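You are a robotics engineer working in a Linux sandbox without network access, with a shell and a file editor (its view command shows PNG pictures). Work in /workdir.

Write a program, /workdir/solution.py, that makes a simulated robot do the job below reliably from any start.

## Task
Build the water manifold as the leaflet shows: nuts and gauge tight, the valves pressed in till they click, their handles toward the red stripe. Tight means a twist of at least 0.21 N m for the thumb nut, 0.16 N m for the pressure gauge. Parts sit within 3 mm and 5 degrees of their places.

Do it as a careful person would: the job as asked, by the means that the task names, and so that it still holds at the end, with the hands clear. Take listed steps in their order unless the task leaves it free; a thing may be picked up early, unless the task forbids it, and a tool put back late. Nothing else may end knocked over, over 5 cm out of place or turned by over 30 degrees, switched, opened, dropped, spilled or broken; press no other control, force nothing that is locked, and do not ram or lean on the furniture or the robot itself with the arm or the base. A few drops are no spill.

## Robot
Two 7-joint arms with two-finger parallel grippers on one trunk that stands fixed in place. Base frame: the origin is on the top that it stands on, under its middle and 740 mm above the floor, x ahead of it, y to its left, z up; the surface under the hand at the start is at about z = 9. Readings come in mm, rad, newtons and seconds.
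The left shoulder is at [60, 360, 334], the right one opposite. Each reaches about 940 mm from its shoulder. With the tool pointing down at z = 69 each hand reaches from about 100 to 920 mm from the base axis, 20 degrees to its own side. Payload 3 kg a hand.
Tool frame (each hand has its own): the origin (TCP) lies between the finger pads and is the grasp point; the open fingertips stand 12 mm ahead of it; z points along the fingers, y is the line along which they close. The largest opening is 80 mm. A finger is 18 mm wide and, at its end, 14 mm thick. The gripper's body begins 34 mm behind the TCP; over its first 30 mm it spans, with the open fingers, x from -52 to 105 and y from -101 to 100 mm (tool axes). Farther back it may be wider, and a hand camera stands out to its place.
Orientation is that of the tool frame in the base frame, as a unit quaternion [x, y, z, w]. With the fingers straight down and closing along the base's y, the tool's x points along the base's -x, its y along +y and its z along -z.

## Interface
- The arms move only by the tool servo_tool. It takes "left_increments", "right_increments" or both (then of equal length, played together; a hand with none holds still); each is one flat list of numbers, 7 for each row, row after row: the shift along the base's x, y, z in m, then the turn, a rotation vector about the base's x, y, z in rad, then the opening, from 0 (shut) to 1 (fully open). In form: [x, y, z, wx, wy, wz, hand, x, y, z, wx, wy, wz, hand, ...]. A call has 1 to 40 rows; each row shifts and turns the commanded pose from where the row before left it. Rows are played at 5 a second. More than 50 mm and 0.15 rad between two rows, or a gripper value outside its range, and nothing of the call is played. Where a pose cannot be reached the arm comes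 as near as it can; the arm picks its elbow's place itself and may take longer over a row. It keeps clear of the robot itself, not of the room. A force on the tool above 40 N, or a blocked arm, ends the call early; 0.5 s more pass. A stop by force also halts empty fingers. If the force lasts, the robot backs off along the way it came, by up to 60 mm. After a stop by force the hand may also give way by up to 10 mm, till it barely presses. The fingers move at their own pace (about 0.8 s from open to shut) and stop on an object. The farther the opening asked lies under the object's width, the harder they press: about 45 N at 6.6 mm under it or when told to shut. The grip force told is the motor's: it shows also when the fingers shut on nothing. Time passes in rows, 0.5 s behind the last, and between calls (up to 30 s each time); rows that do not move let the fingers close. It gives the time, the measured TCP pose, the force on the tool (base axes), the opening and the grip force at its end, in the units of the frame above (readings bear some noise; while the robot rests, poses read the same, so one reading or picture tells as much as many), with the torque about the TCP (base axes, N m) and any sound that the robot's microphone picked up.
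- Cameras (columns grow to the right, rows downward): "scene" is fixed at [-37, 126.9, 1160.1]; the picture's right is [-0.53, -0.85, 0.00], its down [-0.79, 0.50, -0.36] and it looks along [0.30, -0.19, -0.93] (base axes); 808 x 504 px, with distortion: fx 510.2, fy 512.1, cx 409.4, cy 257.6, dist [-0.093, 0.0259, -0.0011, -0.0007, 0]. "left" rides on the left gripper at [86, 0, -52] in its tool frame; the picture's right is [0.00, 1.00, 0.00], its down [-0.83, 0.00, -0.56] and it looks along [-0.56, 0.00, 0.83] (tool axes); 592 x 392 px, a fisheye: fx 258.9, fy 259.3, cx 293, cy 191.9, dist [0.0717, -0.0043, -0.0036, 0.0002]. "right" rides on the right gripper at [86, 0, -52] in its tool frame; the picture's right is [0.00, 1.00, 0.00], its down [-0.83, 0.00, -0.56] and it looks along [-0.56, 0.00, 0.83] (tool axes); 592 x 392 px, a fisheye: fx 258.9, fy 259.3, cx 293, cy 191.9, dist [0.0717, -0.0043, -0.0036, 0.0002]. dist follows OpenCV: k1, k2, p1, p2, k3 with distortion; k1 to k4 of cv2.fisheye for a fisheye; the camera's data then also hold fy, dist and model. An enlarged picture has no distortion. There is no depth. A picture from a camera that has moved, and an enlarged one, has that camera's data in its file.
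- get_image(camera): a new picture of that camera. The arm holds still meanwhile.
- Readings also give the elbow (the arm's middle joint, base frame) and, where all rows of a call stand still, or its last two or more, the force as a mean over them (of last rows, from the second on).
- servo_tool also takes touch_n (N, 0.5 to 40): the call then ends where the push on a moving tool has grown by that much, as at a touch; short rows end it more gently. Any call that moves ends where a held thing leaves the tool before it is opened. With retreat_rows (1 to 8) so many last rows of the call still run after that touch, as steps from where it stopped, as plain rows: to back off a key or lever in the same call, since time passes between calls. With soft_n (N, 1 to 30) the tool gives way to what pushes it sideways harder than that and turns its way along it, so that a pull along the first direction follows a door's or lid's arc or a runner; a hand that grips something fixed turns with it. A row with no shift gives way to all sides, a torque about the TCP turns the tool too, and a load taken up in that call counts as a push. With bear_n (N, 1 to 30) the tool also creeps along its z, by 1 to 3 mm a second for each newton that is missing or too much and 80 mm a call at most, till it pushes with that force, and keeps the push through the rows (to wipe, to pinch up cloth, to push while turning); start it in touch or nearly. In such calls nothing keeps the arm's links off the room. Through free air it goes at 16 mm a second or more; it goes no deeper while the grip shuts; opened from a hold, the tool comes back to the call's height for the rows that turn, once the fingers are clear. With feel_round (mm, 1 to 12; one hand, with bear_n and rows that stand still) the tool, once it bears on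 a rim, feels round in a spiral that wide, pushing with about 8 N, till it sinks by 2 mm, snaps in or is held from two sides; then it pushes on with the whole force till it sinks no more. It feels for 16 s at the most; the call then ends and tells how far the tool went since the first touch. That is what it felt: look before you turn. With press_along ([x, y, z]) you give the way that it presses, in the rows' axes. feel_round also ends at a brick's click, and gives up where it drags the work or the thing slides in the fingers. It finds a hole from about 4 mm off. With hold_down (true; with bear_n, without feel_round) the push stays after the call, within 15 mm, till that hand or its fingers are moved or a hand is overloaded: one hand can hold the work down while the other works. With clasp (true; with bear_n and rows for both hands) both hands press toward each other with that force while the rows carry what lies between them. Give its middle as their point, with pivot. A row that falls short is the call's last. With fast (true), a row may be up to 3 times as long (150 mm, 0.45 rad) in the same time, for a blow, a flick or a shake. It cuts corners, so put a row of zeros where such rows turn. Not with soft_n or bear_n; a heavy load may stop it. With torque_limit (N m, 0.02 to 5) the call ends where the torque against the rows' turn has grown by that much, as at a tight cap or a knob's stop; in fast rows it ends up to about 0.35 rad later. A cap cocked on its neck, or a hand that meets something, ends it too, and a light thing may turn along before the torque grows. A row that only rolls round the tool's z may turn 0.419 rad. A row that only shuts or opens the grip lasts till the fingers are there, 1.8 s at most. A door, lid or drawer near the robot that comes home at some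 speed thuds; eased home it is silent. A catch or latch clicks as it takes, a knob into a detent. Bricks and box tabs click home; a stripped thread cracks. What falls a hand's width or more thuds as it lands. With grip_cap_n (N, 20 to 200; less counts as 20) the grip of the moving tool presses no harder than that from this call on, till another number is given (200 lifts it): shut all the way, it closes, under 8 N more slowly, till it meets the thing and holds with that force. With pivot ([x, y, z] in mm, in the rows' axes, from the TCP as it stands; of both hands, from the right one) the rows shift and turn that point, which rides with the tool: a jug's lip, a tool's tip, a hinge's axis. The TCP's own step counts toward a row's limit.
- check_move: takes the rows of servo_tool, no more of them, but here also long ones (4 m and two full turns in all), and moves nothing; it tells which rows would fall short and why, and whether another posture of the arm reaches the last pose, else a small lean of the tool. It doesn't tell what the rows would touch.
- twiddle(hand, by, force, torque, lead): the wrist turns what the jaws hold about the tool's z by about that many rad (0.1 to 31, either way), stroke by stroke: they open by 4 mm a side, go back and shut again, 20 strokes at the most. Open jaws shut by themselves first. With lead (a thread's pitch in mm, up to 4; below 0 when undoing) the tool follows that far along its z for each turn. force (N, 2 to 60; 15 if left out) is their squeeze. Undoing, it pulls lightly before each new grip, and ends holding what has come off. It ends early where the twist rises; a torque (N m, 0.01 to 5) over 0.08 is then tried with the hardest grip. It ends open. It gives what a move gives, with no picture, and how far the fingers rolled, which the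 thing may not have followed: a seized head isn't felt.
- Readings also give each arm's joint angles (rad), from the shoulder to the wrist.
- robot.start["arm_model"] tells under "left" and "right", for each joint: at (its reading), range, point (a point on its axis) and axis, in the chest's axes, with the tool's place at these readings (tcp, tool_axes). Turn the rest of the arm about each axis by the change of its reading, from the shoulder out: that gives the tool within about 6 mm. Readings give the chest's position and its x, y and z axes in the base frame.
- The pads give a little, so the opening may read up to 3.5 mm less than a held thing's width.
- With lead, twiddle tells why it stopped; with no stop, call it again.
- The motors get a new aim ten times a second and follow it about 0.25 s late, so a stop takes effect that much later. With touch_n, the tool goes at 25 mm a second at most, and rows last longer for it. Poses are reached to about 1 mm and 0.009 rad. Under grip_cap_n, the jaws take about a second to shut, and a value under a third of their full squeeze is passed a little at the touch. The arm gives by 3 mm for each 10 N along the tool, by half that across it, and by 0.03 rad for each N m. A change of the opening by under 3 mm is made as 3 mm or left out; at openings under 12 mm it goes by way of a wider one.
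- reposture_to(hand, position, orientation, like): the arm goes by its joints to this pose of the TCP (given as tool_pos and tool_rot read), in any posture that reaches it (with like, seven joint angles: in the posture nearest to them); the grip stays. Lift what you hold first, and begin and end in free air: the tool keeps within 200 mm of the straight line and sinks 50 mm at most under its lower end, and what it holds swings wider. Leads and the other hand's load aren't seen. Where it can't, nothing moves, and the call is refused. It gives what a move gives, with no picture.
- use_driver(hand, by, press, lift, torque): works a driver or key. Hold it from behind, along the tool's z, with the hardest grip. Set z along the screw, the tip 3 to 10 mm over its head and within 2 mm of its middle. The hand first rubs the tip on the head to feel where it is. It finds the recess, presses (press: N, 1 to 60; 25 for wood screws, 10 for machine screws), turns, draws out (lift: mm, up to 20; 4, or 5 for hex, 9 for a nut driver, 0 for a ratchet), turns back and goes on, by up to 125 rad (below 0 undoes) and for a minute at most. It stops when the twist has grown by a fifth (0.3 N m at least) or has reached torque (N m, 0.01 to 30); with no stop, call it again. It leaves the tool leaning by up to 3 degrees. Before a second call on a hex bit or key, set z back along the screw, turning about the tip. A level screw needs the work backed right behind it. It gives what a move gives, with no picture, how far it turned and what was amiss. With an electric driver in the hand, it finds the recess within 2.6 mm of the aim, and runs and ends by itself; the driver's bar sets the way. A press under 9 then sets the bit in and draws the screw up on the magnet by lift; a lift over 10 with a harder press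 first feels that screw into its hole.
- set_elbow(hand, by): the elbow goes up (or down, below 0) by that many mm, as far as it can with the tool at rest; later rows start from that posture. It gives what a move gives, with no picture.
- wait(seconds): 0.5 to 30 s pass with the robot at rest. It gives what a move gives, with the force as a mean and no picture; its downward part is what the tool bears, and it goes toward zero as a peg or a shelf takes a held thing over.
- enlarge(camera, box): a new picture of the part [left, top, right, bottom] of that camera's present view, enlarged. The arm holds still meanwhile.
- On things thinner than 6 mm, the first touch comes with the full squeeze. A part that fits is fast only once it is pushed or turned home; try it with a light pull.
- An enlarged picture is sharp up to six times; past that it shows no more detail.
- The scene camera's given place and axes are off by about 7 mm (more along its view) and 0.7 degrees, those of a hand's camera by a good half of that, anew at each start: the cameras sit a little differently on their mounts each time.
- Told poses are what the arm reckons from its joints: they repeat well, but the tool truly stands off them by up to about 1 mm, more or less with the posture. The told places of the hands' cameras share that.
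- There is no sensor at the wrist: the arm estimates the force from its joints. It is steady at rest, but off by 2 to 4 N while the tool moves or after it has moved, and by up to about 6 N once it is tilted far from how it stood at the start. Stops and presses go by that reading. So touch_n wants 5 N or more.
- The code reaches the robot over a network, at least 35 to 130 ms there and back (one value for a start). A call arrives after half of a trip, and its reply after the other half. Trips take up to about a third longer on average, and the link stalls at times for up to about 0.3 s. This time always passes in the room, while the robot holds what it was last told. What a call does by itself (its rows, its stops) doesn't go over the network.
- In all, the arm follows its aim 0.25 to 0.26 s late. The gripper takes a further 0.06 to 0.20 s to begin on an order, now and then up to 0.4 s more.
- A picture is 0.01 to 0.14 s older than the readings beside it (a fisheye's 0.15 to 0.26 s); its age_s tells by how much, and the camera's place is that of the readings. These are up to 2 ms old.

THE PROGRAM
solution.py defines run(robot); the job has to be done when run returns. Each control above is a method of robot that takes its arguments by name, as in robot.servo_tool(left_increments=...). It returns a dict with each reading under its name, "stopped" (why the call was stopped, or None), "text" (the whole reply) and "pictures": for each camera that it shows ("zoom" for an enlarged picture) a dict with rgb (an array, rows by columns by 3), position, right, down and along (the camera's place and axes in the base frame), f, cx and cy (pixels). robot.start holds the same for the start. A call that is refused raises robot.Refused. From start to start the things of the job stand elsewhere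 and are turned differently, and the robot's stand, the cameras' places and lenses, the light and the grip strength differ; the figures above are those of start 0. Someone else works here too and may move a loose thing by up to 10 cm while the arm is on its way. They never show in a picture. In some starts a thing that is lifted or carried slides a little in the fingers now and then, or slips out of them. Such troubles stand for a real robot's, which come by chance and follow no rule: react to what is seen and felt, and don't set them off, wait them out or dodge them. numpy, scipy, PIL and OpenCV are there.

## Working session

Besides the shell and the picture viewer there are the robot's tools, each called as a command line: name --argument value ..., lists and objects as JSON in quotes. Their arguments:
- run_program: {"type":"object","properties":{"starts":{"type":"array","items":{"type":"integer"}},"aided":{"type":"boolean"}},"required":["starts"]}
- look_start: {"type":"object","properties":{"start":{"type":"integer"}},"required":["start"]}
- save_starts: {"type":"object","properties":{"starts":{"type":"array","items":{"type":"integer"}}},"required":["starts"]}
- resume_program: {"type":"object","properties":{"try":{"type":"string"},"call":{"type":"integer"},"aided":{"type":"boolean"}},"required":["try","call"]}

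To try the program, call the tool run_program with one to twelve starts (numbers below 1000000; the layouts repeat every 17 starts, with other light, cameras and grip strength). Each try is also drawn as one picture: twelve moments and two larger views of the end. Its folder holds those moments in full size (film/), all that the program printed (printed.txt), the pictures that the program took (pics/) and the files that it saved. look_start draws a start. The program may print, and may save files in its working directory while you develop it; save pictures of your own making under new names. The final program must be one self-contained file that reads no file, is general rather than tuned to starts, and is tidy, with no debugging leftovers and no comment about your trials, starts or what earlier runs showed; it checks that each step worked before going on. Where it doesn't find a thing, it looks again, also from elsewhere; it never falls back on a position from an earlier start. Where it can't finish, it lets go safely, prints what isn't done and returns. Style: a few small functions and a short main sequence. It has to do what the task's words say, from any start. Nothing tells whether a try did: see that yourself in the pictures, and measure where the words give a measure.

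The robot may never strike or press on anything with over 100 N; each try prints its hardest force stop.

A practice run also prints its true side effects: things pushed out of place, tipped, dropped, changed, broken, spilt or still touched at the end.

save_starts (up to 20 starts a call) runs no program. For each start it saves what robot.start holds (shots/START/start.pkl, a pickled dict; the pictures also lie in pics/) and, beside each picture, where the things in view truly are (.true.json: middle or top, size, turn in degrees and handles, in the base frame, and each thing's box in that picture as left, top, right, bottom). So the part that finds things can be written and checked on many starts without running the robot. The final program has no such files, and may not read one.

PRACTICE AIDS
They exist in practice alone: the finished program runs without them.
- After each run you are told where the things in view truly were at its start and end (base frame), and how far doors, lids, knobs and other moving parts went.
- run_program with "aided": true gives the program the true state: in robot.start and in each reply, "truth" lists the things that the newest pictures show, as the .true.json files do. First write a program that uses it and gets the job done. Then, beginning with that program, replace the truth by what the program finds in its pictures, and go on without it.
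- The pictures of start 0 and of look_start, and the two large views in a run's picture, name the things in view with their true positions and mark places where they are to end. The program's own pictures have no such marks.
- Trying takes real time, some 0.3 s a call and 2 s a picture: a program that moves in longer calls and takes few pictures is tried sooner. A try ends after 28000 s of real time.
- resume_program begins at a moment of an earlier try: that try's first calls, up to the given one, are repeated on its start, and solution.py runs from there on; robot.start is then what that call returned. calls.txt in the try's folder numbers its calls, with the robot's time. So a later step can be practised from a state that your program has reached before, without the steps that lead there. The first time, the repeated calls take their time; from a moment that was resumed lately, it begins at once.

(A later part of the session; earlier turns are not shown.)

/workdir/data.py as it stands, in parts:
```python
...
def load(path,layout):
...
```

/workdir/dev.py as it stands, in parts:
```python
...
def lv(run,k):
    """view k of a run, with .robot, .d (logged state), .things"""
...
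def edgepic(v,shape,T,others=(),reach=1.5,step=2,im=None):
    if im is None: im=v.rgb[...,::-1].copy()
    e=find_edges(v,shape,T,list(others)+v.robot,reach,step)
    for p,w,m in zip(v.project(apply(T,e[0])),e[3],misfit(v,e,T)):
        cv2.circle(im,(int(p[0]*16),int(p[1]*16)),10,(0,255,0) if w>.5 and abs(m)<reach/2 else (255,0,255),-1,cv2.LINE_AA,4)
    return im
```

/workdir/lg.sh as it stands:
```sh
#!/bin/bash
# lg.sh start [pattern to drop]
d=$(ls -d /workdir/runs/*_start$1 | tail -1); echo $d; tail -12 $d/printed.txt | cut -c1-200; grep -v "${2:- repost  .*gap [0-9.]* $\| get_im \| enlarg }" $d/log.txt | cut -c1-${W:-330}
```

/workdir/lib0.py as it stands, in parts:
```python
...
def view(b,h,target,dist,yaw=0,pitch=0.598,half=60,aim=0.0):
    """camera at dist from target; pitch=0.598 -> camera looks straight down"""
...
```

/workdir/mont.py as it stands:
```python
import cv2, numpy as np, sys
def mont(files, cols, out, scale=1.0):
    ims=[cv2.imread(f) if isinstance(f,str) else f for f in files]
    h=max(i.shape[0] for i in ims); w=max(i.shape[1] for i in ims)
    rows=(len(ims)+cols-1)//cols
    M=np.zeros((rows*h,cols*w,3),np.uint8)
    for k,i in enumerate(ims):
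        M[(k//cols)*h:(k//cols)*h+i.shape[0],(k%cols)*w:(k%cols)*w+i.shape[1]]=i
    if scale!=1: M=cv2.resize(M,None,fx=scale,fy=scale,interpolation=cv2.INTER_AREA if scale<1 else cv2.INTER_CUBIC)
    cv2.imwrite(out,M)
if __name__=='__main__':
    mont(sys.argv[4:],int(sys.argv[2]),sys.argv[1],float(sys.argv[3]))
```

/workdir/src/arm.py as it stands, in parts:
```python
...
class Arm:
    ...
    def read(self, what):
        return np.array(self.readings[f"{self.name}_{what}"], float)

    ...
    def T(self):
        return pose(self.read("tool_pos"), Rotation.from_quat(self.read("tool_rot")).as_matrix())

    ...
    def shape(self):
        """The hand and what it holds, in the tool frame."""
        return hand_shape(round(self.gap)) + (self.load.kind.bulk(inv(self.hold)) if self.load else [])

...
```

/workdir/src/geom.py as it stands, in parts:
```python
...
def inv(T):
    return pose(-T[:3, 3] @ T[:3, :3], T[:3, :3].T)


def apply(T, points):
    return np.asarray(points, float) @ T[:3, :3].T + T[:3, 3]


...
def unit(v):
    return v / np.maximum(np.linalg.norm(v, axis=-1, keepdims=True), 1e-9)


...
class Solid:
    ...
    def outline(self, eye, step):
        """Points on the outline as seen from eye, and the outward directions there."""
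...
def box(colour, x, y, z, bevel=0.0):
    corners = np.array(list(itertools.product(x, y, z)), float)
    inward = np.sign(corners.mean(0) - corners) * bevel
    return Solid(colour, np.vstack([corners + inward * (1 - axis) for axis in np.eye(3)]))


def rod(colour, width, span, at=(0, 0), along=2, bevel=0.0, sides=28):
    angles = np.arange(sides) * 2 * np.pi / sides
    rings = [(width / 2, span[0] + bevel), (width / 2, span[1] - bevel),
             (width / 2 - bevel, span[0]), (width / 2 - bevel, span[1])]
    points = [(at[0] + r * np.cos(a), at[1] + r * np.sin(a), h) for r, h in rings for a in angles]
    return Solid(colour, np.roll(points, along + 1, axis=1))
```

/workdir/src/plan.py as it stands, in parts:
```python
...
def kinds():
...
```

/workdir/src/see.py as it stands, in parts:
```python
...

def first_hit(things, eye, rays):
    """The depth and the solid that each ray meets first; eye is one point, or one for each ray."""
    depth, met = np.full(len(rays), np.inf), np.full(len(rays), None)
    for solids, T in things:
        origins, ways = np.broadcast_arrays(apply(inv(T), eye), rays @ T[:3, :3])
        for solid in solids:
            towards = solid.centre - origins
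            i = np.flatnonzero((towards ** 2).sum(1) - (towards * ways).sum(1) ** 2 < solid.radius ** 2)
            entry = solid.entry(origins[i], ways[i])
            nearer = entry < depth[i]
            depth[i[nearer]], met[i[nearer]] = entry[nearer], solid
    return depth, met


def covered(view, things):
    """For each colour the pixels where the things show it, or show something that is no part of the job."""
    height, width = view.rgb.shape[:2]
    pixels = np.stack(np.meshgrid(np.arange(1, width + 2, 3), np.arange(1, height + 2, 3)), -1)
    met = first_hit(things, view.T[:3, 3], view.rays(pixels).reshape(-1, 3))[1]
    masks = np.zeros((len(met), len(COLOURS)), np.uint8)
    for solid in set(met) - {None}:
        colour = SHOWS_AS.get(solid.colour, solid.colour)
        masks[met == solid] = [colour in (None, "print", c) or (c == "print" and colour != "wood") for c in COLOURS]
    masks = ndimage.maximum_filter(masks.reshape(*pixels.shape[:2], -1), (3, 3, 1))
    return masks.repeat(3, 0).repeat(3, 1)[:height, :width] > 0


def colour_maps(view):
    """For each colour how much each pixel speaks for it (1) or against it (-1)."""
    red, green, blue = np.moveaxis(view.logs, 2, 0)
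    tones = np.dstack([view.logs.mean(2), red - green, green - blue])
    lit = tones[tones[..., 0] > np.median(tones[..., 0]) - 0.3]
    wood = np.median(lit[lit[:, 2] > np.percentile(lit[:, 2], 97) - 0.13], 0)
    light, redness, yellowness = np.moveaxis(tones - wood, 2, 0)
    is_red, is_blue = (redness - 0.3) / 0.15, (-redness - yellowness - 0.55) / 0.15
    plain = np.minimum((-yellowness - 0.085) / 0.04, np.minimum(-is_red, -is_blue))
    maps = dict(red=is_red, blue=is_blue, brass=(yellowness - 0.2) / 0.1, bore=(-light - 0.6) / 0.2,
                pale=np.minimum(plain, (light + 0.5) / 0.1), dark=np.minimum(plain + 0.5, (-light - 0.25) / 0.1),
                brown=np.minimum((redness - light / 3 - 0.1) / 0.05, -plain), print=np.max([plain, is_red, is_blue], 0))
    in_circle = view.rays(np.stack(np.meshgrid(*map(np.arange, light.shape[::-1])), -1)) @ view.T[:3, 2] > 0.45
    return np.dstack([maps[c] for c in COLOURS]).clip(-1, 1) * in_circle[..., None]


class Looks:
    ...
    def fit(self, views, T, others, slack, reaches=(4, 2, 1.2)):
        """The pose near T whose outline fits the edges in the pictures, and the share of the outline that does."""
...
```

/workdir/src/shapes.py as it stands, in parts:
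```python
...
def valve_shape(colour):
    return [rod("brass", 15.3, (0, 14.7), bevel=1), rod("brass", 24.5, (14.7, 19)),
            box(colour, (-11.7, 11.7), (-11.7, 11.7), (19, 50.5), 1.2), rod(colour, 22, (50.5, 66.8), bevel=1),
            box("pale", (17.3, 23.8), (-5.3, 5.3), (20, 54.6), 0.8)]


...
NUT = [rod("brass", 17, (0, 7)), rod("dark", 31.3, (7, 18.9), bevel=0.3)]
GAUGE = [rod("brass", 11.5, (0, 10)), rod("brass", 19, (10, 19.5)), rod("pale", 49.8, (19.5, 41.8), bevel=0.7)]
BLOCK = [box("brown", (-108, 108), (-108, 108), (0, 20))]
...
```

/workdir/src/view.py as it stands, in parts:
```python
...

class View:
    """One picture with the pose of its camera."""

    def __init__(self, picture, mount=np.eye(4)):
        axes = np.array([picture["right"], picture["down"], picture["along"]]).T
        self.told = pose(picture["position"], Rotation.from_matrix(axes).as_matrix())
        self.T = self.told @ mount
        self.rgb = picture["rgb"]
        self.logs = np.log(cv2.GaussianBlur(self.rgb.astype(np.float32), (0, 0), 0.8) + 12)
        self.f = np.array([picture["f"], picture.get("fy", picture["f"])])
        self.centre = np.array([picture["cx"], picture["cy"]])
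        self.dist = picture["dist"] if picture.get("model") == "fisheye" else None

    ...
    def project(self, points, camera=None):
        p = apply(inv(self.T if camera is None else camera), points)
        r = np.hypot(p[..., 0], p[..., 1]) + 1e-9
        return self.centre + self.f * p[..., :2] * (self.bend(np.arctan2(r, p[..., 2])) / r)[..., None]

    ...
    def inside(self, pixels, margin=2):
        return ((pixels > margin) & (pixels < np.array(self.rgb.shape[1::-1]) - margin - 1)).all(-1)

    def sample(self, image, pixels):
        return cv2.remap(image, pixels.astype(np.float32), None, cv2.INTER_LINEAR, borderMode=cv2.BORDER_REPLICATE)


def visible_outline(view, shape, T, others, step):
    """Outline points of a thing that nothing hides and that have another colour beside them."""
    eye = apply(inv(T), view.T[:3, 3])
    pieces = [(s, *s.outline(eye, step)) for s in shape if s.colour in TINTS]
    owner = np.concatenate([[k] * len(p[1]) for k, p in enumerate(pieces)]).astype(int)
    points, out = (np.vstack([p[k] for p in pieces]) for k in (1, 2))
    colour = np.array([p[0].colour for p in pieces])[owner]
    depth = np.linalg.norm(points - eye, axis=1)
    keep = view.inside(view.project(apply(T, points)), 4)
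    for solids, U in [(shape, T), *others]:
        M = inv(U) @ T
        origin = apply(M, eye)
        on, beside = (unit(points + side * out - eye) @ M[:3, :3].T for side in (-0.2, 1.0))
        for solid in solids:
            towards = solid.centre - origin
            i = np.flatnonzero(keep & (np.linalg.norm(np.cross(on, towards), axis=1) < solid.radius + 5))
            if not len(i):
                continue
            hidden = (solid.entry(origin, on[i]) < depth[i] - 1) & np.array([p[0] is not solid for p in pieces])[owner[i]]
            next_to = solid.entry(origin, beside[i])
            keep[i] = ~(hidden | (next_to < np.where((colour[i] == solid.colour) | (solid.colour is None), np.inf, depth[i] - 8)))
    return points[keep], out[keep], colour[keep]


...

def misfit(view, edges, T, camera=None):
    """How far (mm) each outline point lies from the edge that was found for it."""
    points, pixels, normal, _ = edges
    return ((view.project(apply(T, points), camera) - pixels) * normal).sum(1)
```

resume_program --try "016_start0" --call 222 --aided true

```text
start 0: the program ran to its end; ended at 719 s after 97 calls; force stops 0; side effects: none; picture: runs/017_start0/film.png
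truly, at the start (base frame, mm): hot water manifold middle [370.0, 257.0, 23.0], turned -6.0 degrees; cold water manifold middle [205.0, 161.0, 23.0], turned -7.0 degrees; clamp strap middle [382.0, 422.0, 9.0], turned -145.0 degrees; clamp strap middle [527.0, 97.0, 9.0], turned 37.0 degrees; hot outlet valve middle [202.0, -362.0, 12.0], turned 67.0 degrees; hot outlet valve middle [191.0, -231.0, 12.0], turned -109.0 degrees; hot outlet valve middle [576.0, -316.0, 12.0], turned 119.0 degrees; cold outlet valve middle [210.0, -490.0, 12.0], turned -107.0 degrees; cold outlet valve middle [522.0, -194.0, 12.0], turned -159.0 degrees; cold outlet valve middle [578.0, -493.0, 12.0], turned -16.0 degrees; thumb nut middle [476.0, -390.0, 30.0], turned -97.0 degrees; thumb nut middle [382.0, -434.0, 30.0], turned -70.0 degrees; pressure gauge middle [542.0, -69.0, 21.0], turned -37.0 degrees; manifold leaflet middle [702.0, -41.0, 133.0], turned -89.0 degrees
truly, at the end (base frame, mm): hot water manifold middle [295.0, -77.0, 49.0], turned -90.0 degrees; cold water manifold middle [385.0, -78.0, 49.0], turned -90.0 degrees; clamp strap middle [340.0, 44.0, 55.0], turned 90.0 degrees; clamp strap middle [393.0, -299.0, 9.0], turned -89.0 degrees; hot outlet valve middle [202.0, -362.0, 12.0], turned 67.0 degrees; hot outlet valve middle [191.0, -231.0, 12.0], turned -109.0 degrees; hot outlet valve middle [576.0, -316.0, 12.0], turned 119.0 degrees; cold outlet valve middle [210.0, -490.0, 12.0], turned -107.0 degrees; cold outlet valve middle [380.0, 1.0, 91.0], turned -91.0 degrees; cold outlet valve middle [578.0, -493.0, 12.0], turned -16.0 degrees; thumb nut middle [476.0, -390.0, 30.0], turned -97.0 degrees; thumb nut middle [340.0, 45.0, 73.0], turned -25.0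 degrees; pressure gauge middle [385.0, -174.0, 85.0], turned -128.0 degrees; manifold leaflet middle [702.0, -41.0, 133.0], turned -89.0 degrees
```

```bash
cd /workdir && W=420 ./lg.sh 0 " repost  .*gap [0-9.]* $\| get_im \| enlarg \|servo_  d=.*gap [0-9.]* $"
```

```text
/workdir/runs/017_start0
223 350s/338 R twiddl {'by': 10, 'lead': 3, 'torque': 0.3}  [339.3  45.3  85.5] F [0.9 0.9 0.3] gap 47.6 fingers rolled: 10.001 | strokes: 4
  # left [ 0.6   0.6  12.36] [-0.1   0.16 -0.11] {'stopped': None, 'time_s': 350.1, 'fingers rolled': 10.001, 'strokes': 4}
  # TRUTH {'name': 'thumb nut', 'centre': [476.0, -390.0, 30.0], 'size': [32.0, 32.0, 19.0], 'yaw': -97.0, 'tilt': 0, 'foot_top_z': [20.0, 39.0]}
  # TRUTH {'name': 'thumb nut', 'centre': [340.0, 45.0, 79.0], 'size': [32.0, 32.0, 19.0], 'yaw': -108.0, 'tilt': 0, 'foot_top_z': [70.0, 89.0]}
225 392s/407 R twiddl {'by': 10, 'lead': 3, 'torque': 0.3}  [339.7  45.5  82.1] F [-0.1  2.2 -0.1] gap 47.6 fingers rolled: 10.001 | strokes: 4
  # left [1.   0.8  8.96] [-0.26  0.02  0.06] {'stopped': None, 'time_s': 392.3, 'fingers rolled': 10.001, 'strokes': 4}
  # TRUTH {'name': 'thumb nut', 'centre': [476.0, -390.0, 30.0], 'size': [32.0, 32.0, 19.0], 'yaw': -97.0, 'tilt': 0, 'foot_top_z': [20.0, 39.0]}
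  # TRUTH {'name': 'thumb nut', 'centre': [340.0, 45.0, 77.0], 'size': [32.0, 32.0, 19.0], 'yaw': 38.0, 'tilt': 0, 'foot_top_z': [68.0, 87.0]}
227 445s/486 R twiddl {'by': 10, 'lead': 3, 'torque': 0.3}  [339.9  44.6  80.1] F [0.9 0.3 1.3] gap 47.6 fingers rolled: 10.001 | strokes: 5
  # left [ 1.2  -0.1   6.96] [-0.05  0.19 -0.05] {'stopped': None, 'time_s': 445.4, 'fingers rolled': 10.001, 'strokes': 5}
  # TRUTH {'name': 'thumb nut', 'centre': [476.0, -390.0, 30.0], 'size': [32.0, 32.0, 19.0], 'yaw': -97.0, 'tilt': 0, 'foot_top_z': [20.0, 39.0]}
  # TRUTH {'name': 'thumb nut', 'centre': [340.0, 45.0, 75.0], 'size': [32.0, 32.0, 19.0], 'yaw': -175.0, 'tilt': 0, 'foot_top_z': [66.0, 85.0]}
229 496s/573 R twiddl {'by': 10, 'lead': 3, 'torque': 0.3}  [340.2  45.5  78.2] F [0.2 1.5 0.3] gap 47.6 fingers rolled: 9.425 | strokes: 6 | stopped: the twist at the wrist rose to the torque asked for
  # left [1.5  0.8  5.06] [-0.32  0.18  0.03] {'stopped': 'the twist at the wrist rose to the torque asked for', 'time_s': 495.6, 'fingers rolled': 9.425, 'strokes': 6}
  # TRUTH {'name': 'thumb nut', 'centre': [476.0, -390.0, 30.0], 'size': [32.0, 32.0, 19.0], 'yaw': -97.0, 'tilt': 0, 'foot_top_z': [20.0, 39.0]}
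  # TRUTH {'name': 'thumb nut', 'centre': [340.0, 45.0, 73.0], 'size': [32.0, 32.0, 19.0], 'yaw': -25.0, 'tilt': 0, 'foot_top_z': [64.0, 83.0]}
  # after [  0.55 135.62  62.06] [ -0.82  -0.47 -98.3 ] 0.796875
SAVED s4 call 235
  # check blue valve [3.01] [3.97] 0.6741293532338308
  # check gauge [1.14] [2.09] 0.6566598747116238
  # pick gauge left 0.3 50 [ 0.  0. 31.] [ 0.  0. -1.] [ 0.  0. -1.]
  # last look [-0.82 -1.21  0.03] [-0.01  0.   -0.79] 0.707476774593033
248 521s/604 L servo_ {'touch_n': 8} d=[ -0.59   0.44 -30.29] [542.9 -69.8  31.2] F [ 0.9 -1.  -1.2] gap 62.1 
  # hold gauge [ 0.02  0.06 -0.12] [ 0.02 -0.01 -0.  ] q 0.53
  # place cost 0.1299223912456957
  # hold gauge [0.01 0.14 0.03] [-0.05  0.03  0.  ] q 0.58
  # aim [0.28 0.04 0.11] [-0.   -0.    0.01] q 0.51
  # hold gauge [0.01 0.13 0.11] [-0.12  0.06 -0.  ] q 0.54
  # aim [ 0.28 -0.1   0.13] [-0.   -0.    0.01] q 0.74
261 539s/638 L servo_ {'touch_n': 6} d=[ -0.24   0.1  -12.14] [ 385.3 -174.6   99.4] F [0.1 0.  0.1] gap 49.0 stopped in row 10 (left hand): the force on the tool changed by as much as was asked; the commanded pose now lies on the row's line, as far along as the tool got
  # left [-0.16 -0.4   7.04]
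SAVED s5 call 261
262 582s/709 L twiddl {'by': 10, 'lead': 3, 'torque': 0.25}  [ 385.5 -173.5   96.8] F [-1.2  0.2 -1.3] gap 74.1 fingers rolled: 10.001 | strokes: 5
  # left [0.04 0.7  4.44] [ 0.09 -0.1   0.05] {'stopped': None, 'time_s': 581.7, 'fingers rolled': 10.001, 'strokes': 5}
  # TRUTH {'name': 'pressure gauge', 'centre': [385.0, -174.0, 87.0], 'size': [50.0, 50.0, 42.0], 'yaw': 16.0, 'tilt': 0, 'foot_top_z': [66.0, 108.0]}
264 634s/790 L twiddl {'by': 10, 'lead': 3, 'torque': 0.25}  [ 385.3 -172.9   95.4] F [-1.  -0.8  0.1] gap 74.1 fingers rolled: 8.604 | strokes: 6 | stopped: the twist at the wrist rose to the torque asked for
  # left [-0.16  1.3   3.04] [ 0.08 -0.24  0.09] {'stopped': 'the twist at the wrist rose to the torque asked for', 'time_s': 633.7, 'fingers rolled': 8.604, 'strokes': 6}
  # TRUTH {'name': 'pressure gauge', 'centre': [385.0, -174.0, 85.0], 'size': [50.0, 50.0, 42.0], 'yaw': -128.0, 'tilt': 0, 'foot_top_z': [64.0, 106.0]}
  # after [ 45.02 -83.76  64.92] [-0.04 -0.34  3.29] 0.5445366392744349
SAVED s6 call 270
  # check red valve [2.34] [3.23] 0.644960102182893
  # check blue valve [3.86] [4.75] 0.815845824411135
  # pick blue valve right 9.3 35 [ 6.    7.73 27.93] [ 0.   -0.97  0.26] [-0.24 -0.09 -0.97]
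  # last look [-0.55  0.01 -0.56] [ 0.    0.22 -0.  ] 0.8455824455639995
285 668s/827 R servo_ {'touch_n': 8} d=[ -7.5   -2.85 -28.71] [ 527.1 -191.6   20.5] F [2.  1.5 0.7] gap 46.7 
  # hold blue valve [-0.3   0.19 -0.11] [ 0.13 -0.09  0.02] q 0.56
  # place cost inf
  # meet [np.float64(5.7), np.float64(9.4), np.float64(9.5)] 22 [ 0.  0. 70.] [ 0.  0. -1.] [299.37 -80.82 143.8 ] [-0.35  0.79 -0.5 ] [-0.1  -0.77 -0.63]
  # hold blue valve [-0.12 -0.15  0.32] [-0.03 -0.02  0.01] q 0.56
  # taker sees [0.09 0.44 0.17] [ 0.14  0.01 -0.04] 0.8170638075061876
299 689s/860 L servo_ {'touch_n': 8} d=[ -2.15 -22.85 -18.96] [306.8 -25.9 187.6] F [-2.6 -0.1  0.2] gap 34.5 
  # hold blue valve [0.04 0.39 0.13] [0.11 0.01 0.  ] q 0.41
  # place cost 0.09106957182564653
  # hold blue valve [ 0.19 -0.17 -0.08] [ 0.01  0.01 -0.  ] q 0.57
  # aim [-0.28  0.45  0.01] [ 0.   -0.   -0.01] q 0.61
  # hold blue valve [ 0.18 -0.25 -0.  ] [-0.11  0.01  0.  ] q 0.71
  # aim [-0.42  0.47  0.01] [ 0.   -0.   -0.01] q 0.51
SAVED s7 call 312
313 710s/895 L servo_ {'touch_n': 6} d=[  0.41   0.38 -17.87] [385.3   2.2 132.7] F [-1.4 -0.6  0.1] gap 20.7 stopped in row 16 (left hand): the force on the tool changed by as much as was asked; the commanded pose now lies on the row's line, as far along as the tool got
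  # left [-0.41 -0.28  6.67]
314 714s/903 L servo_ {'touch_n': 30} d=[  0.41   0.28 -16.67] [385.8   0.9 127.1] F [-6.6  5.4 25.6] gap 20.7 heard: snap
  # left [ 0.09 -1.58  1.07]
  # after [44.85 91.52 58.43] [  0.95  -0.03 179.22] 0.736215877058494
  # TRUTH {'name': 'cold outlet valve', 'centre': [210.0, -490.0, 12.0], 'size': [25.0, 37.0, 67.0], 'yaw': -107.0, 'tilt': 91, 'foot_top_z': [-1.0, 25.0]}
  # TRUTH {'name': 'cold outlet valve', 'centre': [380.0, 1.0, 91.0], 'size': [25.0, 37.0, 67.0], 'yaw': -91.0, 'tilt': 0, 'foot_top_z': [57.0, 124.0]}
  # TRUTH {'name': 'cold outlet valve', 'centre': [578.0, -493.0, 12.0], 'size': [25.0, 37.0, 67.0], 'yaw': -16.0, 'tilt': 91, 'foot_top_z': [-1.0, 25.0]}
```

View /workdir/runs/017_start0/film.png

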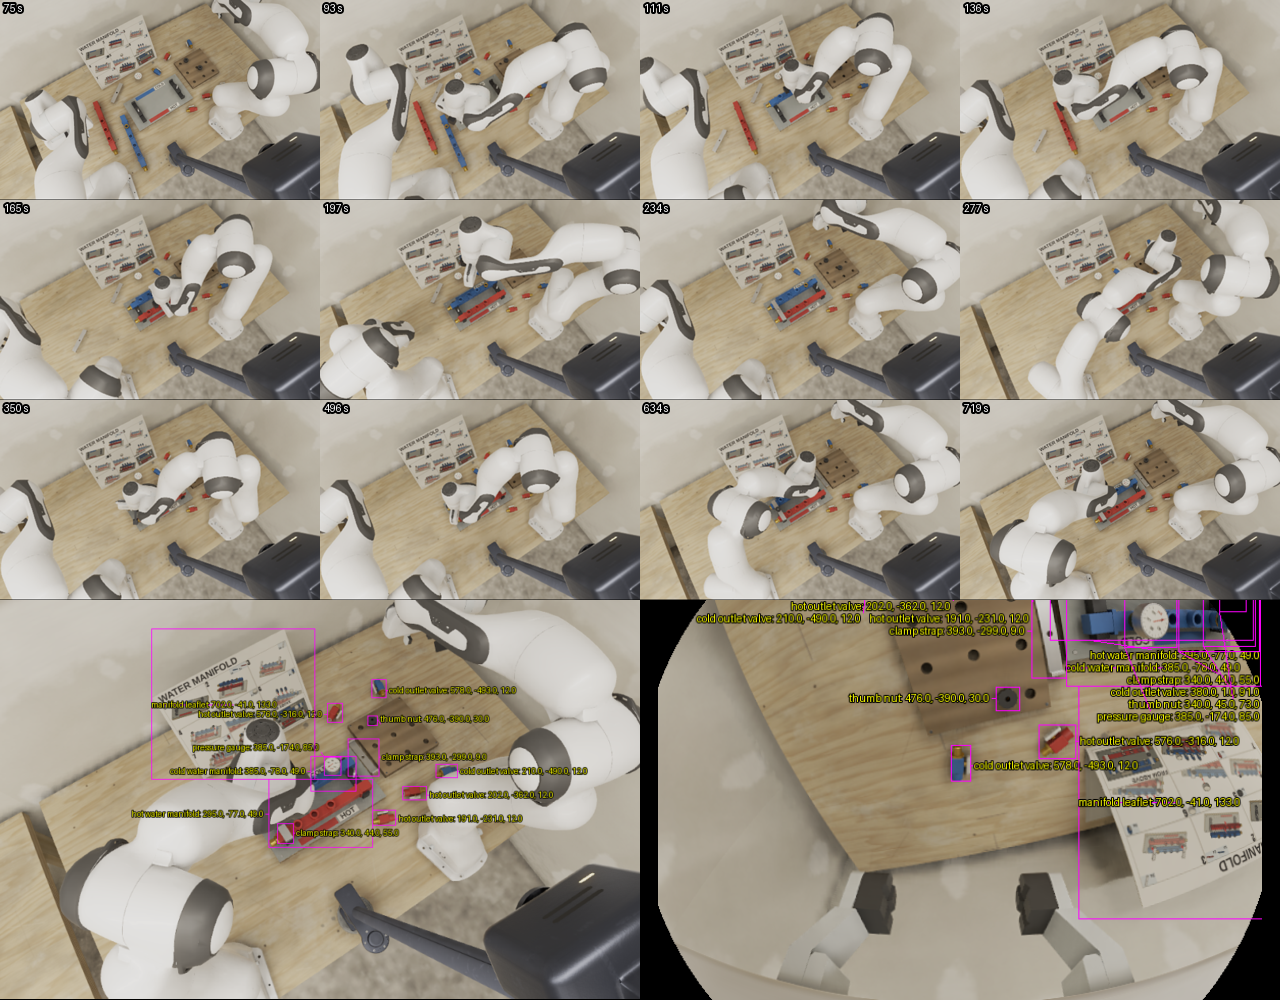

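```bash
cd /workdir
cat runs/017_start0/printed.txt | head; python3 - <<'E'
import pickle,glob
for f in sorted(glob.glob('/workdir/runs/017_start0/v*.pkl')):
    d=pickle.load(open(f,'rb'))
    print(f[-8:],d['h'],[t['centre'] for t in d['truth'] if 'strap' in t['name']], d['tool'][:3,3].round())
E
```

```text
v000.pkl right [[340.0, 44.0, 56.0], [343.0, -226.0, 78.0]] [339.  45.  86.]
v001.pkl right [[340.0, 44.0, 56.0], [343.0, -226.0, 78.0]] [340.  46.  82.]
v002.pkl right [[340.0, 44.0, 56.0], [343.0, -226.0, 78.0]] [340.  45.  80.]
v003.pkl right [[340.0, 44.0, 55.0], [343.0, -226.0, 78.0]] [340.  45.  78.]
v004.pkl right [[340.0, 44.0, 55.0], [343.0, -226.0, 78.0]] [340.  47. 138.]
v005.pkl right [[340.0, 44.0, 55.0], [343.0, -226.0, 78.0]] [340.  47. 138.]
v006.pkl right [[340.0, 44.0, 55.0], [343.0, -226.0, 78.0]] [542. -31. 168.]
v007.pkl left [[340.0, 44.0, 55.0], [343.0, -226.0, 78.0]] [519. -31. 165.]
v008.pkl left [[340.0, 44.0, 55.0], [343.0, -226.0, 78.0]] [541. -69.  91.]
v009.pkl left [[340.0, 44.0, 55.0], [343.0, -226.0, 78.0]] [543. -71.  92.]
v010.pkl left [[340.0, 44.0, 55.0], [343.0, -226.0, 78.0]] [ 385. -173.  137.]
v011.pkl left [[340.0, 44.0, 55.0], [343.0, -226.0, 78.0]] [ 385. -174.  113.]
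v012.pkl left [[340.0, 44.0, 55.0], [393.0, -299.0, 9.0]] [ 385. -173.   97.]
v013.pkl left [[340.0, 44.0, 55.0], [393.0, -299.0, 9.0]] [ 385. -173.   95.]
v014.pkl left [[340.0, 44.0, 55.0], [393.0, -299.0, 9.0]] [ 384. -173.  155.]
v015.pkl left [[340.0, 44.0, 55.0], [393.0, -299.0, 9.0]] [ 384. -173.  155.]
v016.pkl right [[340.0, 44.0, 55.0], [393.0, -299.0, 9.0]] [ 522. -157.  161.]
v017.pkl left [[340.0, 44.0, 55.0], [393.0, -299.0, 9.0]] [ 521. -149.  158.]
v018.pkl right [[340.0, 44.0, 55.0], [393.0, -299.0, 9.0]] [ 542. -187.   78.]
v019.pkl right [[393.0, -299.0, 9.0]] [ 542. -185.   79.]
v020.pkl right [[340.0, 44.0, 55.0], [393.0, -299.0, 9.0]] [300. -64. 169.]
v021.pkl left [[340.0, 44.0, 55.0], [393.0, -299.0, 9.0]] [312.  20. 226.]
v022.pkl left [[340.0, 44.0, 55.0], [393.0, -299.0, 9.0]] [306. -26. 187.]
v023.pkl left [[340.0, 44.0, 55.0], [393.0, -299.0, 9.0]] [386.   3. 171.]
v024.pkl left [[340.0, 44.0, 55.0], [393.0, -299.0, 9.0]] [386.   3. 150.]
v025.pkl left [[340.0, 44.0, 55.0], [393.0, -299.0, 9.0]] [385.   3. 176.]
v026.pkl left [[340.0, 44.0, 55.0], [393.0, -299.0, 9.0]] [385.   3. 176.]
```

```bash
cd /workdir && for d in runs/011_*; do echo $d $(stat -c '%w' $d | cut -c12-19) $(stat -c '%y' $d/film.png | cut -c12-19) $(tail -1 $d/calls.txt); done; nproc; free -g; du -sh runs; df -h /workdir | tail -1; ls runs/017_start0 | head -50 | tr '\n' ' '; ls runs/017_start0/pics | head -5
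```

```text
runs/011_start18 01:01:40 00:00:00 37 49.9 s get_image
runs/011_start19 01:01:53 00:00:00 31 37.0 s get_image
runs/011_start20 01:01:53 00:00:00 33 37.4 s get_image
runs/011_start22 01:01:54 00:00:00 32 34.7 s get_image
runs/011_start25 01:01:40 00:00:00 32 36.9 s get_image
runs/011_start28 01:01:53 00:00:00 35 43.9 s get_image
runs/011_start30 01:01:40 00:00:00 32 41.5 s get_image
runs/011_start32 01:01:40 00:00:00 31 36.5 s get_image
2
               total        used        free      shared  buff/cache   available
Mem:               3           0           3           0           0           3
Swap:              0           0           0
551M	runs
/dev/vda        252G  2.0G   80G   3% /
calls.txt film film.png log.txt pics printed.txt s4.pkl s5.pkl s6.pkl s7.pkl solution.py v000.pkl v001.pkl v002.pkl v003.pkl v004.pkl v005.pkl v006.pkl v007.pkl v008.pkl v009.pkl v010.pkl v011.pkl v012.pkl v013.pkl v014.pkl v015.pkl v016.pkl v017.pkl v018.pkl v019.pkl v020.pkl v021.pkl v022.pkl v023.pkl v024.pkl v025.pkl v026.pkl 262_right.json
262_right.png
265_right.json
265_right.png
268_right.json
```

```bash
cd /workdir && cat > /tmp/b.py <<'E'
import sys; sys.path.insert(0,'/workdir')
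from dev import *
run='/workdir/runs/017_start0'
ims=[]
for k,name in ((8,'gauge'),(9,'gauge'),(11,'gauge'),(15,'gauge'),(5,'nut'),(18,'blue valve'),(19,'blue valve'),(21,'blue valve'),(24,'blue valve')):
    v=lv(run,k); kind=kinds()[name]
    if v.d['load']: T=v.tool@inv(v.d['hold'])
    else: T=min([T for n,T,p in v.d['parts'] if n==name],key=lambda T:np.linalg.norm(T[:3,3]-v.tool[:3,3]))
    im=edgepic(v,kind.shape,T,step=1.2)
    s=min(592/im.shape[1],392/im.shape[0]); ims.append(cv2.resize(im,None,fx=s,fy=s))
mont(ims,3,'/tmp/m.png')
E
python3 /tmp/b.py
```

```text
(no output)
```

View /tmp/m.png

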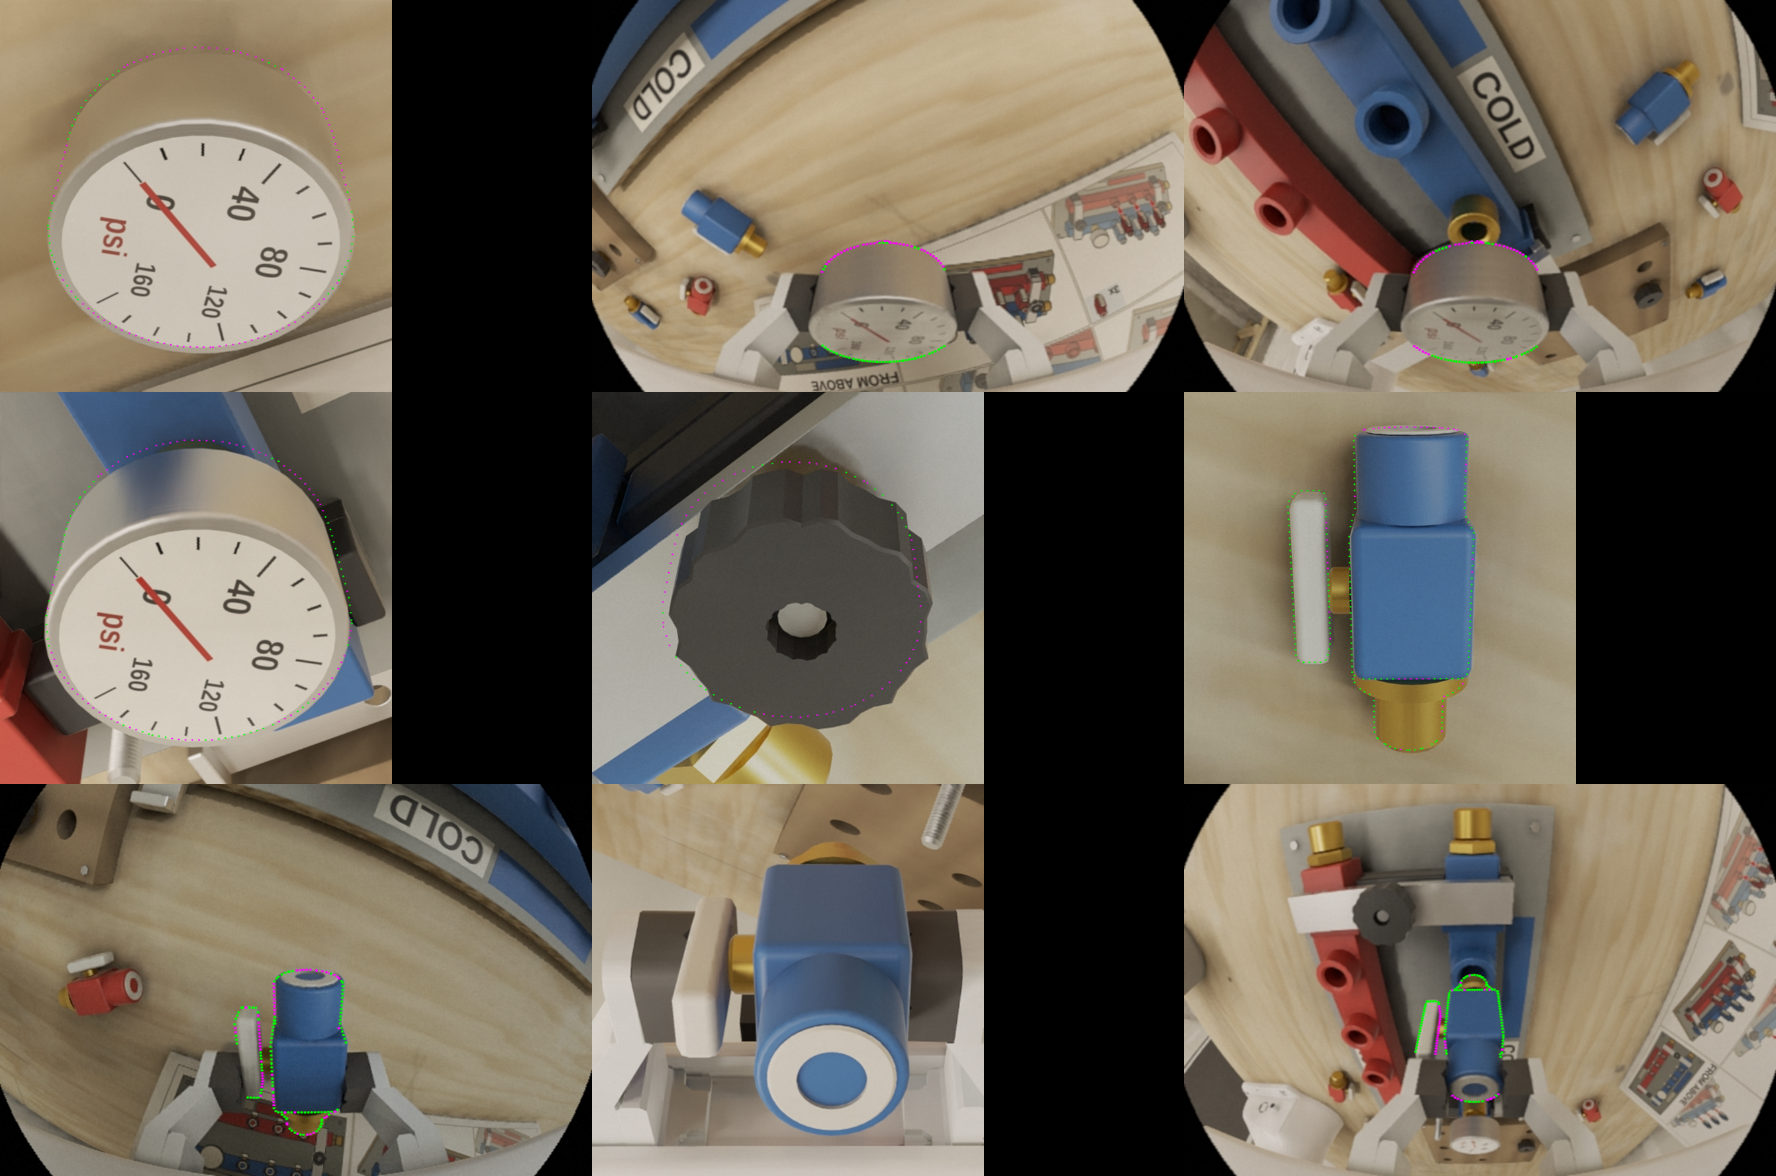

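```bash
cd /workdir && cp -r src /tmp/src_old && python3 - <<'E'
p='/workdir/src/view.py'; s=open(p).read()
i=s.index('TINTS ='); j=s.index('class View')
s=s[:i]+'''TONES = {"red": (162, 52, 47), "blue": (57, 92, 137), "brass": (182, 142, 57), "pale": (207, 200, 192),
         "dark": (67, 65, 64), "brown": (132, 102, 72), "bore": (32, 32, 34), "print": (200, 195, 188),
         "grey": (142, 142, 138), "wood": (202, 177, 132)}


'''+s[j:]
s=s.replace('''        self.logs = np.log(cv2.GaussianBlur(self.rgb.astype(np.float32), (0, 0), 0.8) + 12)
''','''        self.soft = cv2.GaussianBlur(self.rgb.astype(np.float32), (0, 0), 0.8) + 12
''')
i=s.index('def visible_outline'); j=s.index('def misfit')
s=s[:i]+'''def first_hit(things, eye, rays):
    """The depth and the solid that each ray meets first; eye is one point, or one for each ray."""
    depth, met = np.full(len(rays), np.inf), np.full(len(rays), None)
    for solids, T in things:
        origins, ways = np.broadcast_arrays(apply(inv(T), eye), rays @ T[:3, :3])
        for solid in solids:
            towards = solid.centre - origins
            i = np.flatnonzero((towards ** 2).sum(1) - (towards * ways).sum(1) ** 2 < solid.radius ** 2)
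            if len(i):
                entry = solid.entry(origins[i], ways[i])
                nearer = entry < depth[i]
                depth[i[nearer]], met[i[nearer]] = entry[nearer], solid
    return depth, met


def visible_outline(view, shape, T, others, step):
    """Outline points that nothing hides, their outward directions, and how the colour changes there."""
    eye, things = view.T[:3, 3], [(shape, T), *others]
    rims = [(solid, *solid.outline(apply(inv(T), eye), step)) for solid in shape if solid.colour in TONES]
    points, out = (np.vstack([rim[k] for rim in rims]) for k in (1, 2))
    owner, depth = np.concatenate([[rim[0]] * len(rim[1]) for rim in rims]), np.linalg.norm(apply(T, points) - eye, axis=1)
    (near, on), (next_to, beside) = (first_hit(things, eye, unit(apply(T, points + side * out) - eye)) for side in (-0.2, 1))
    own, other = (np.array([solid.colour if solid else "wood" for solid in solids], object) for solids in (owner, beside))
    keep = (view.inside(view.project(apply(T, points)), 4) & ((on == owner) | (near > depth - 1)) & (next_to > depth - 8)
            & (own != other) & np.isin(other, list(TONES)))
    change = np.log([np.divide(TONES[a], TONES[b]) for a, b in zip(own[keep], other[keep])]).reshape(-1, 3)
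    return points[keep], out[keep], unit(change - 0.7 * change.mean(1, keepdims=True))


def find_edges(view, shape, T, others, reach, step):
    """For each outline point the nearby place in the picture where its colour ends."""
    points, out, change = visible_outline(view, shape, T, others, step)
    if not len(points):
        return points, np.zeros((0, 2)), np.zeros((0, 2)), np.zeros(0)
    pixels = view.project(apply(T, points))
    per_mm = view.project(apply(T, points + out)) - pixels
    scale = np.linalg.norm(per_mm, axis=1)
    n = int(np.clip(reach * np.median(scale), 3, 40)) + 3
    offsets = np.arange(-n, n + 1)
    lines = view.sample(view.soft, pixels[:, None] + offsets[None, :, None] * unit(per_mm)[:, None])
    fall = -np.gradient(np.einsum("ijk,ik->ij", np.log(lines), change), axis=1)
    best = (fall * (1 - 0.5 * (offsets / n) ** 2))[:, 3:-3].argmax(1) + 3
    rows, about = np.arange(len(best))[:, None], best[:, None] + np.arange(-3, 4)
    steps = np.abs(np.diff(lines[rows, about], axis=1)).sum(2) ** 2 + 1e-6
    place = offsets[best] + steps @ np.arange(-2.5, 3) / steps.sum(1)
    a, b, c = fall[rows, about[:, 2:5]].T
    weight = np.clip((b - 0.006) / 0.02, 0, 1) * (b >= np.maximum(a, c))
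    return points, pixels + place[:, None] * unit(per_mm), per_mm / scale[:, None] ** 2, weight


'''+s[j:]
open(p,'w').write(s)
p='/workdir/src/see.py'; s=open(p).read()
i=s.index('def first_hit'); j=s.index('def covered')
s=s[:i]+s[j:]
s=s.replace('''    red, green, blue = np.moveaxis(view.logs, 2, 0)
    tones = np.dstack([view.logs.mean(2), red - green, green - blue])''','''    red, green, blue = np.moveaxis(np.log(view.soft), 2, 0)
    tones = np.dstack([(red + green + blue) / 3, red - green, green - blue])''')
open(p,'w').write(s)
p='/workdir/src/shapes.py'; s=open(p).read()
s=s.replace('''            box("pale", (17.3, 23.8), (-5.3, 5.3), (20, 54.6), 0.8)]''','''            rod("pale", 18, (66.8, 67)), rod(colour, 10, (67, 67.05)), rod("brass", 8.5, (11.7, 18), (0, 35), 0),
            box("pale", (18, 23.8), (-5.3, 5.3), (20, 54.6), 0.8)]''')
s=s.replace('''GAUGE = [rod("brass", 11.5, (0, 10)), rod("brass", 19, (10, 19.5)), rod("pale", 49.8, (19.5, 41.8), bevel=0.7)]''','''GAUGE = [rod("brass", 11.5, (0, 8)), rod("brass", 19, (8, 19.5)), rod("pale", 49, (19.5, 19.6)),
         rod("steel", 50, (19.6, 41.7)), rod("pale", 49.4, (41.7, 41.8))]''')
open(p,'w').write(s)
E
cat > /tmp/b.py <<'E'
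import sys; sys.path.insert(0,'/workdir')
from dev import *
import time
run='/workdir/runs/017_start0'
ims=[]
for k,name in ((8,'gauge'),(9,'gauge'),(11,'gauge'),(15,'gauge'),(5,'nut'),(18,'blue valve'),(19,'blue valve'),(21,'blue valve'),(24,'blue valve')):
    v=lv(run,k); kind=kinds()[name]
    if v.d['load']: T=v.tool@inv(v.d['hold'])
    else: T=min([T for n,T,p in v.d['parts'] if n==name],key=lambda T:np.linalg.norm(T[:3,3]-v.tool[:3,3]))
    others=v.fixed+[(s,U) for s,U in v.parts if np.linalg.norm(U[:3,3]-T[:3,3])>1 and not (v.d['load'] and s is kind.shape)]
    t=time.time()
    T2,q=kind.fit([v],T,others,np.diag([1,1,1,.01,.01,.01]),(3,2,1.2))
    print(k,name,(T2-T)[:3,3],q,time.time()-t)
    im=edgepic(v,kind.shape,T2,others,step=1.2)
    s=min(592/im.shape[1],392/im.shape[0]); ims.append(cv2.resize(im,None,fx=s,fy=s))
mont(ims,3,'/tmp/m.png')
E
python3 /tmp/b.py
```

```text
8 gauge [-0.21  0.1   1.11] 0.9850746268656716 0.039984941482543945
9 gauge [-0.83 -0.16  0.04] 0.7017056481359689 0.039420366287231445
11 gauge [-0.48  0.61 -0.3 ] 0.7400058955117838 0.04247164726257324
15 gauge [-0.51 -0.1   0.43] 0.6666666666666666 0.040609121322631836
5 nut [-0.7   1.    1.19] 0.872093023255814 0.034934043884277344
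18 blue valve [0.32 0.56 0.34] 0.7785589003944733 0.05355381965637207
19 blue valve [-1.12  0.16  1.04] 0.7551531512931245 0.050661563873291016
21 blue valve [0. 0. 0.] 0.0 0.011484861373901367
24 blue valve [0.23 0.65 0.44] 0.8155339805825242 0.052819252014160156
```

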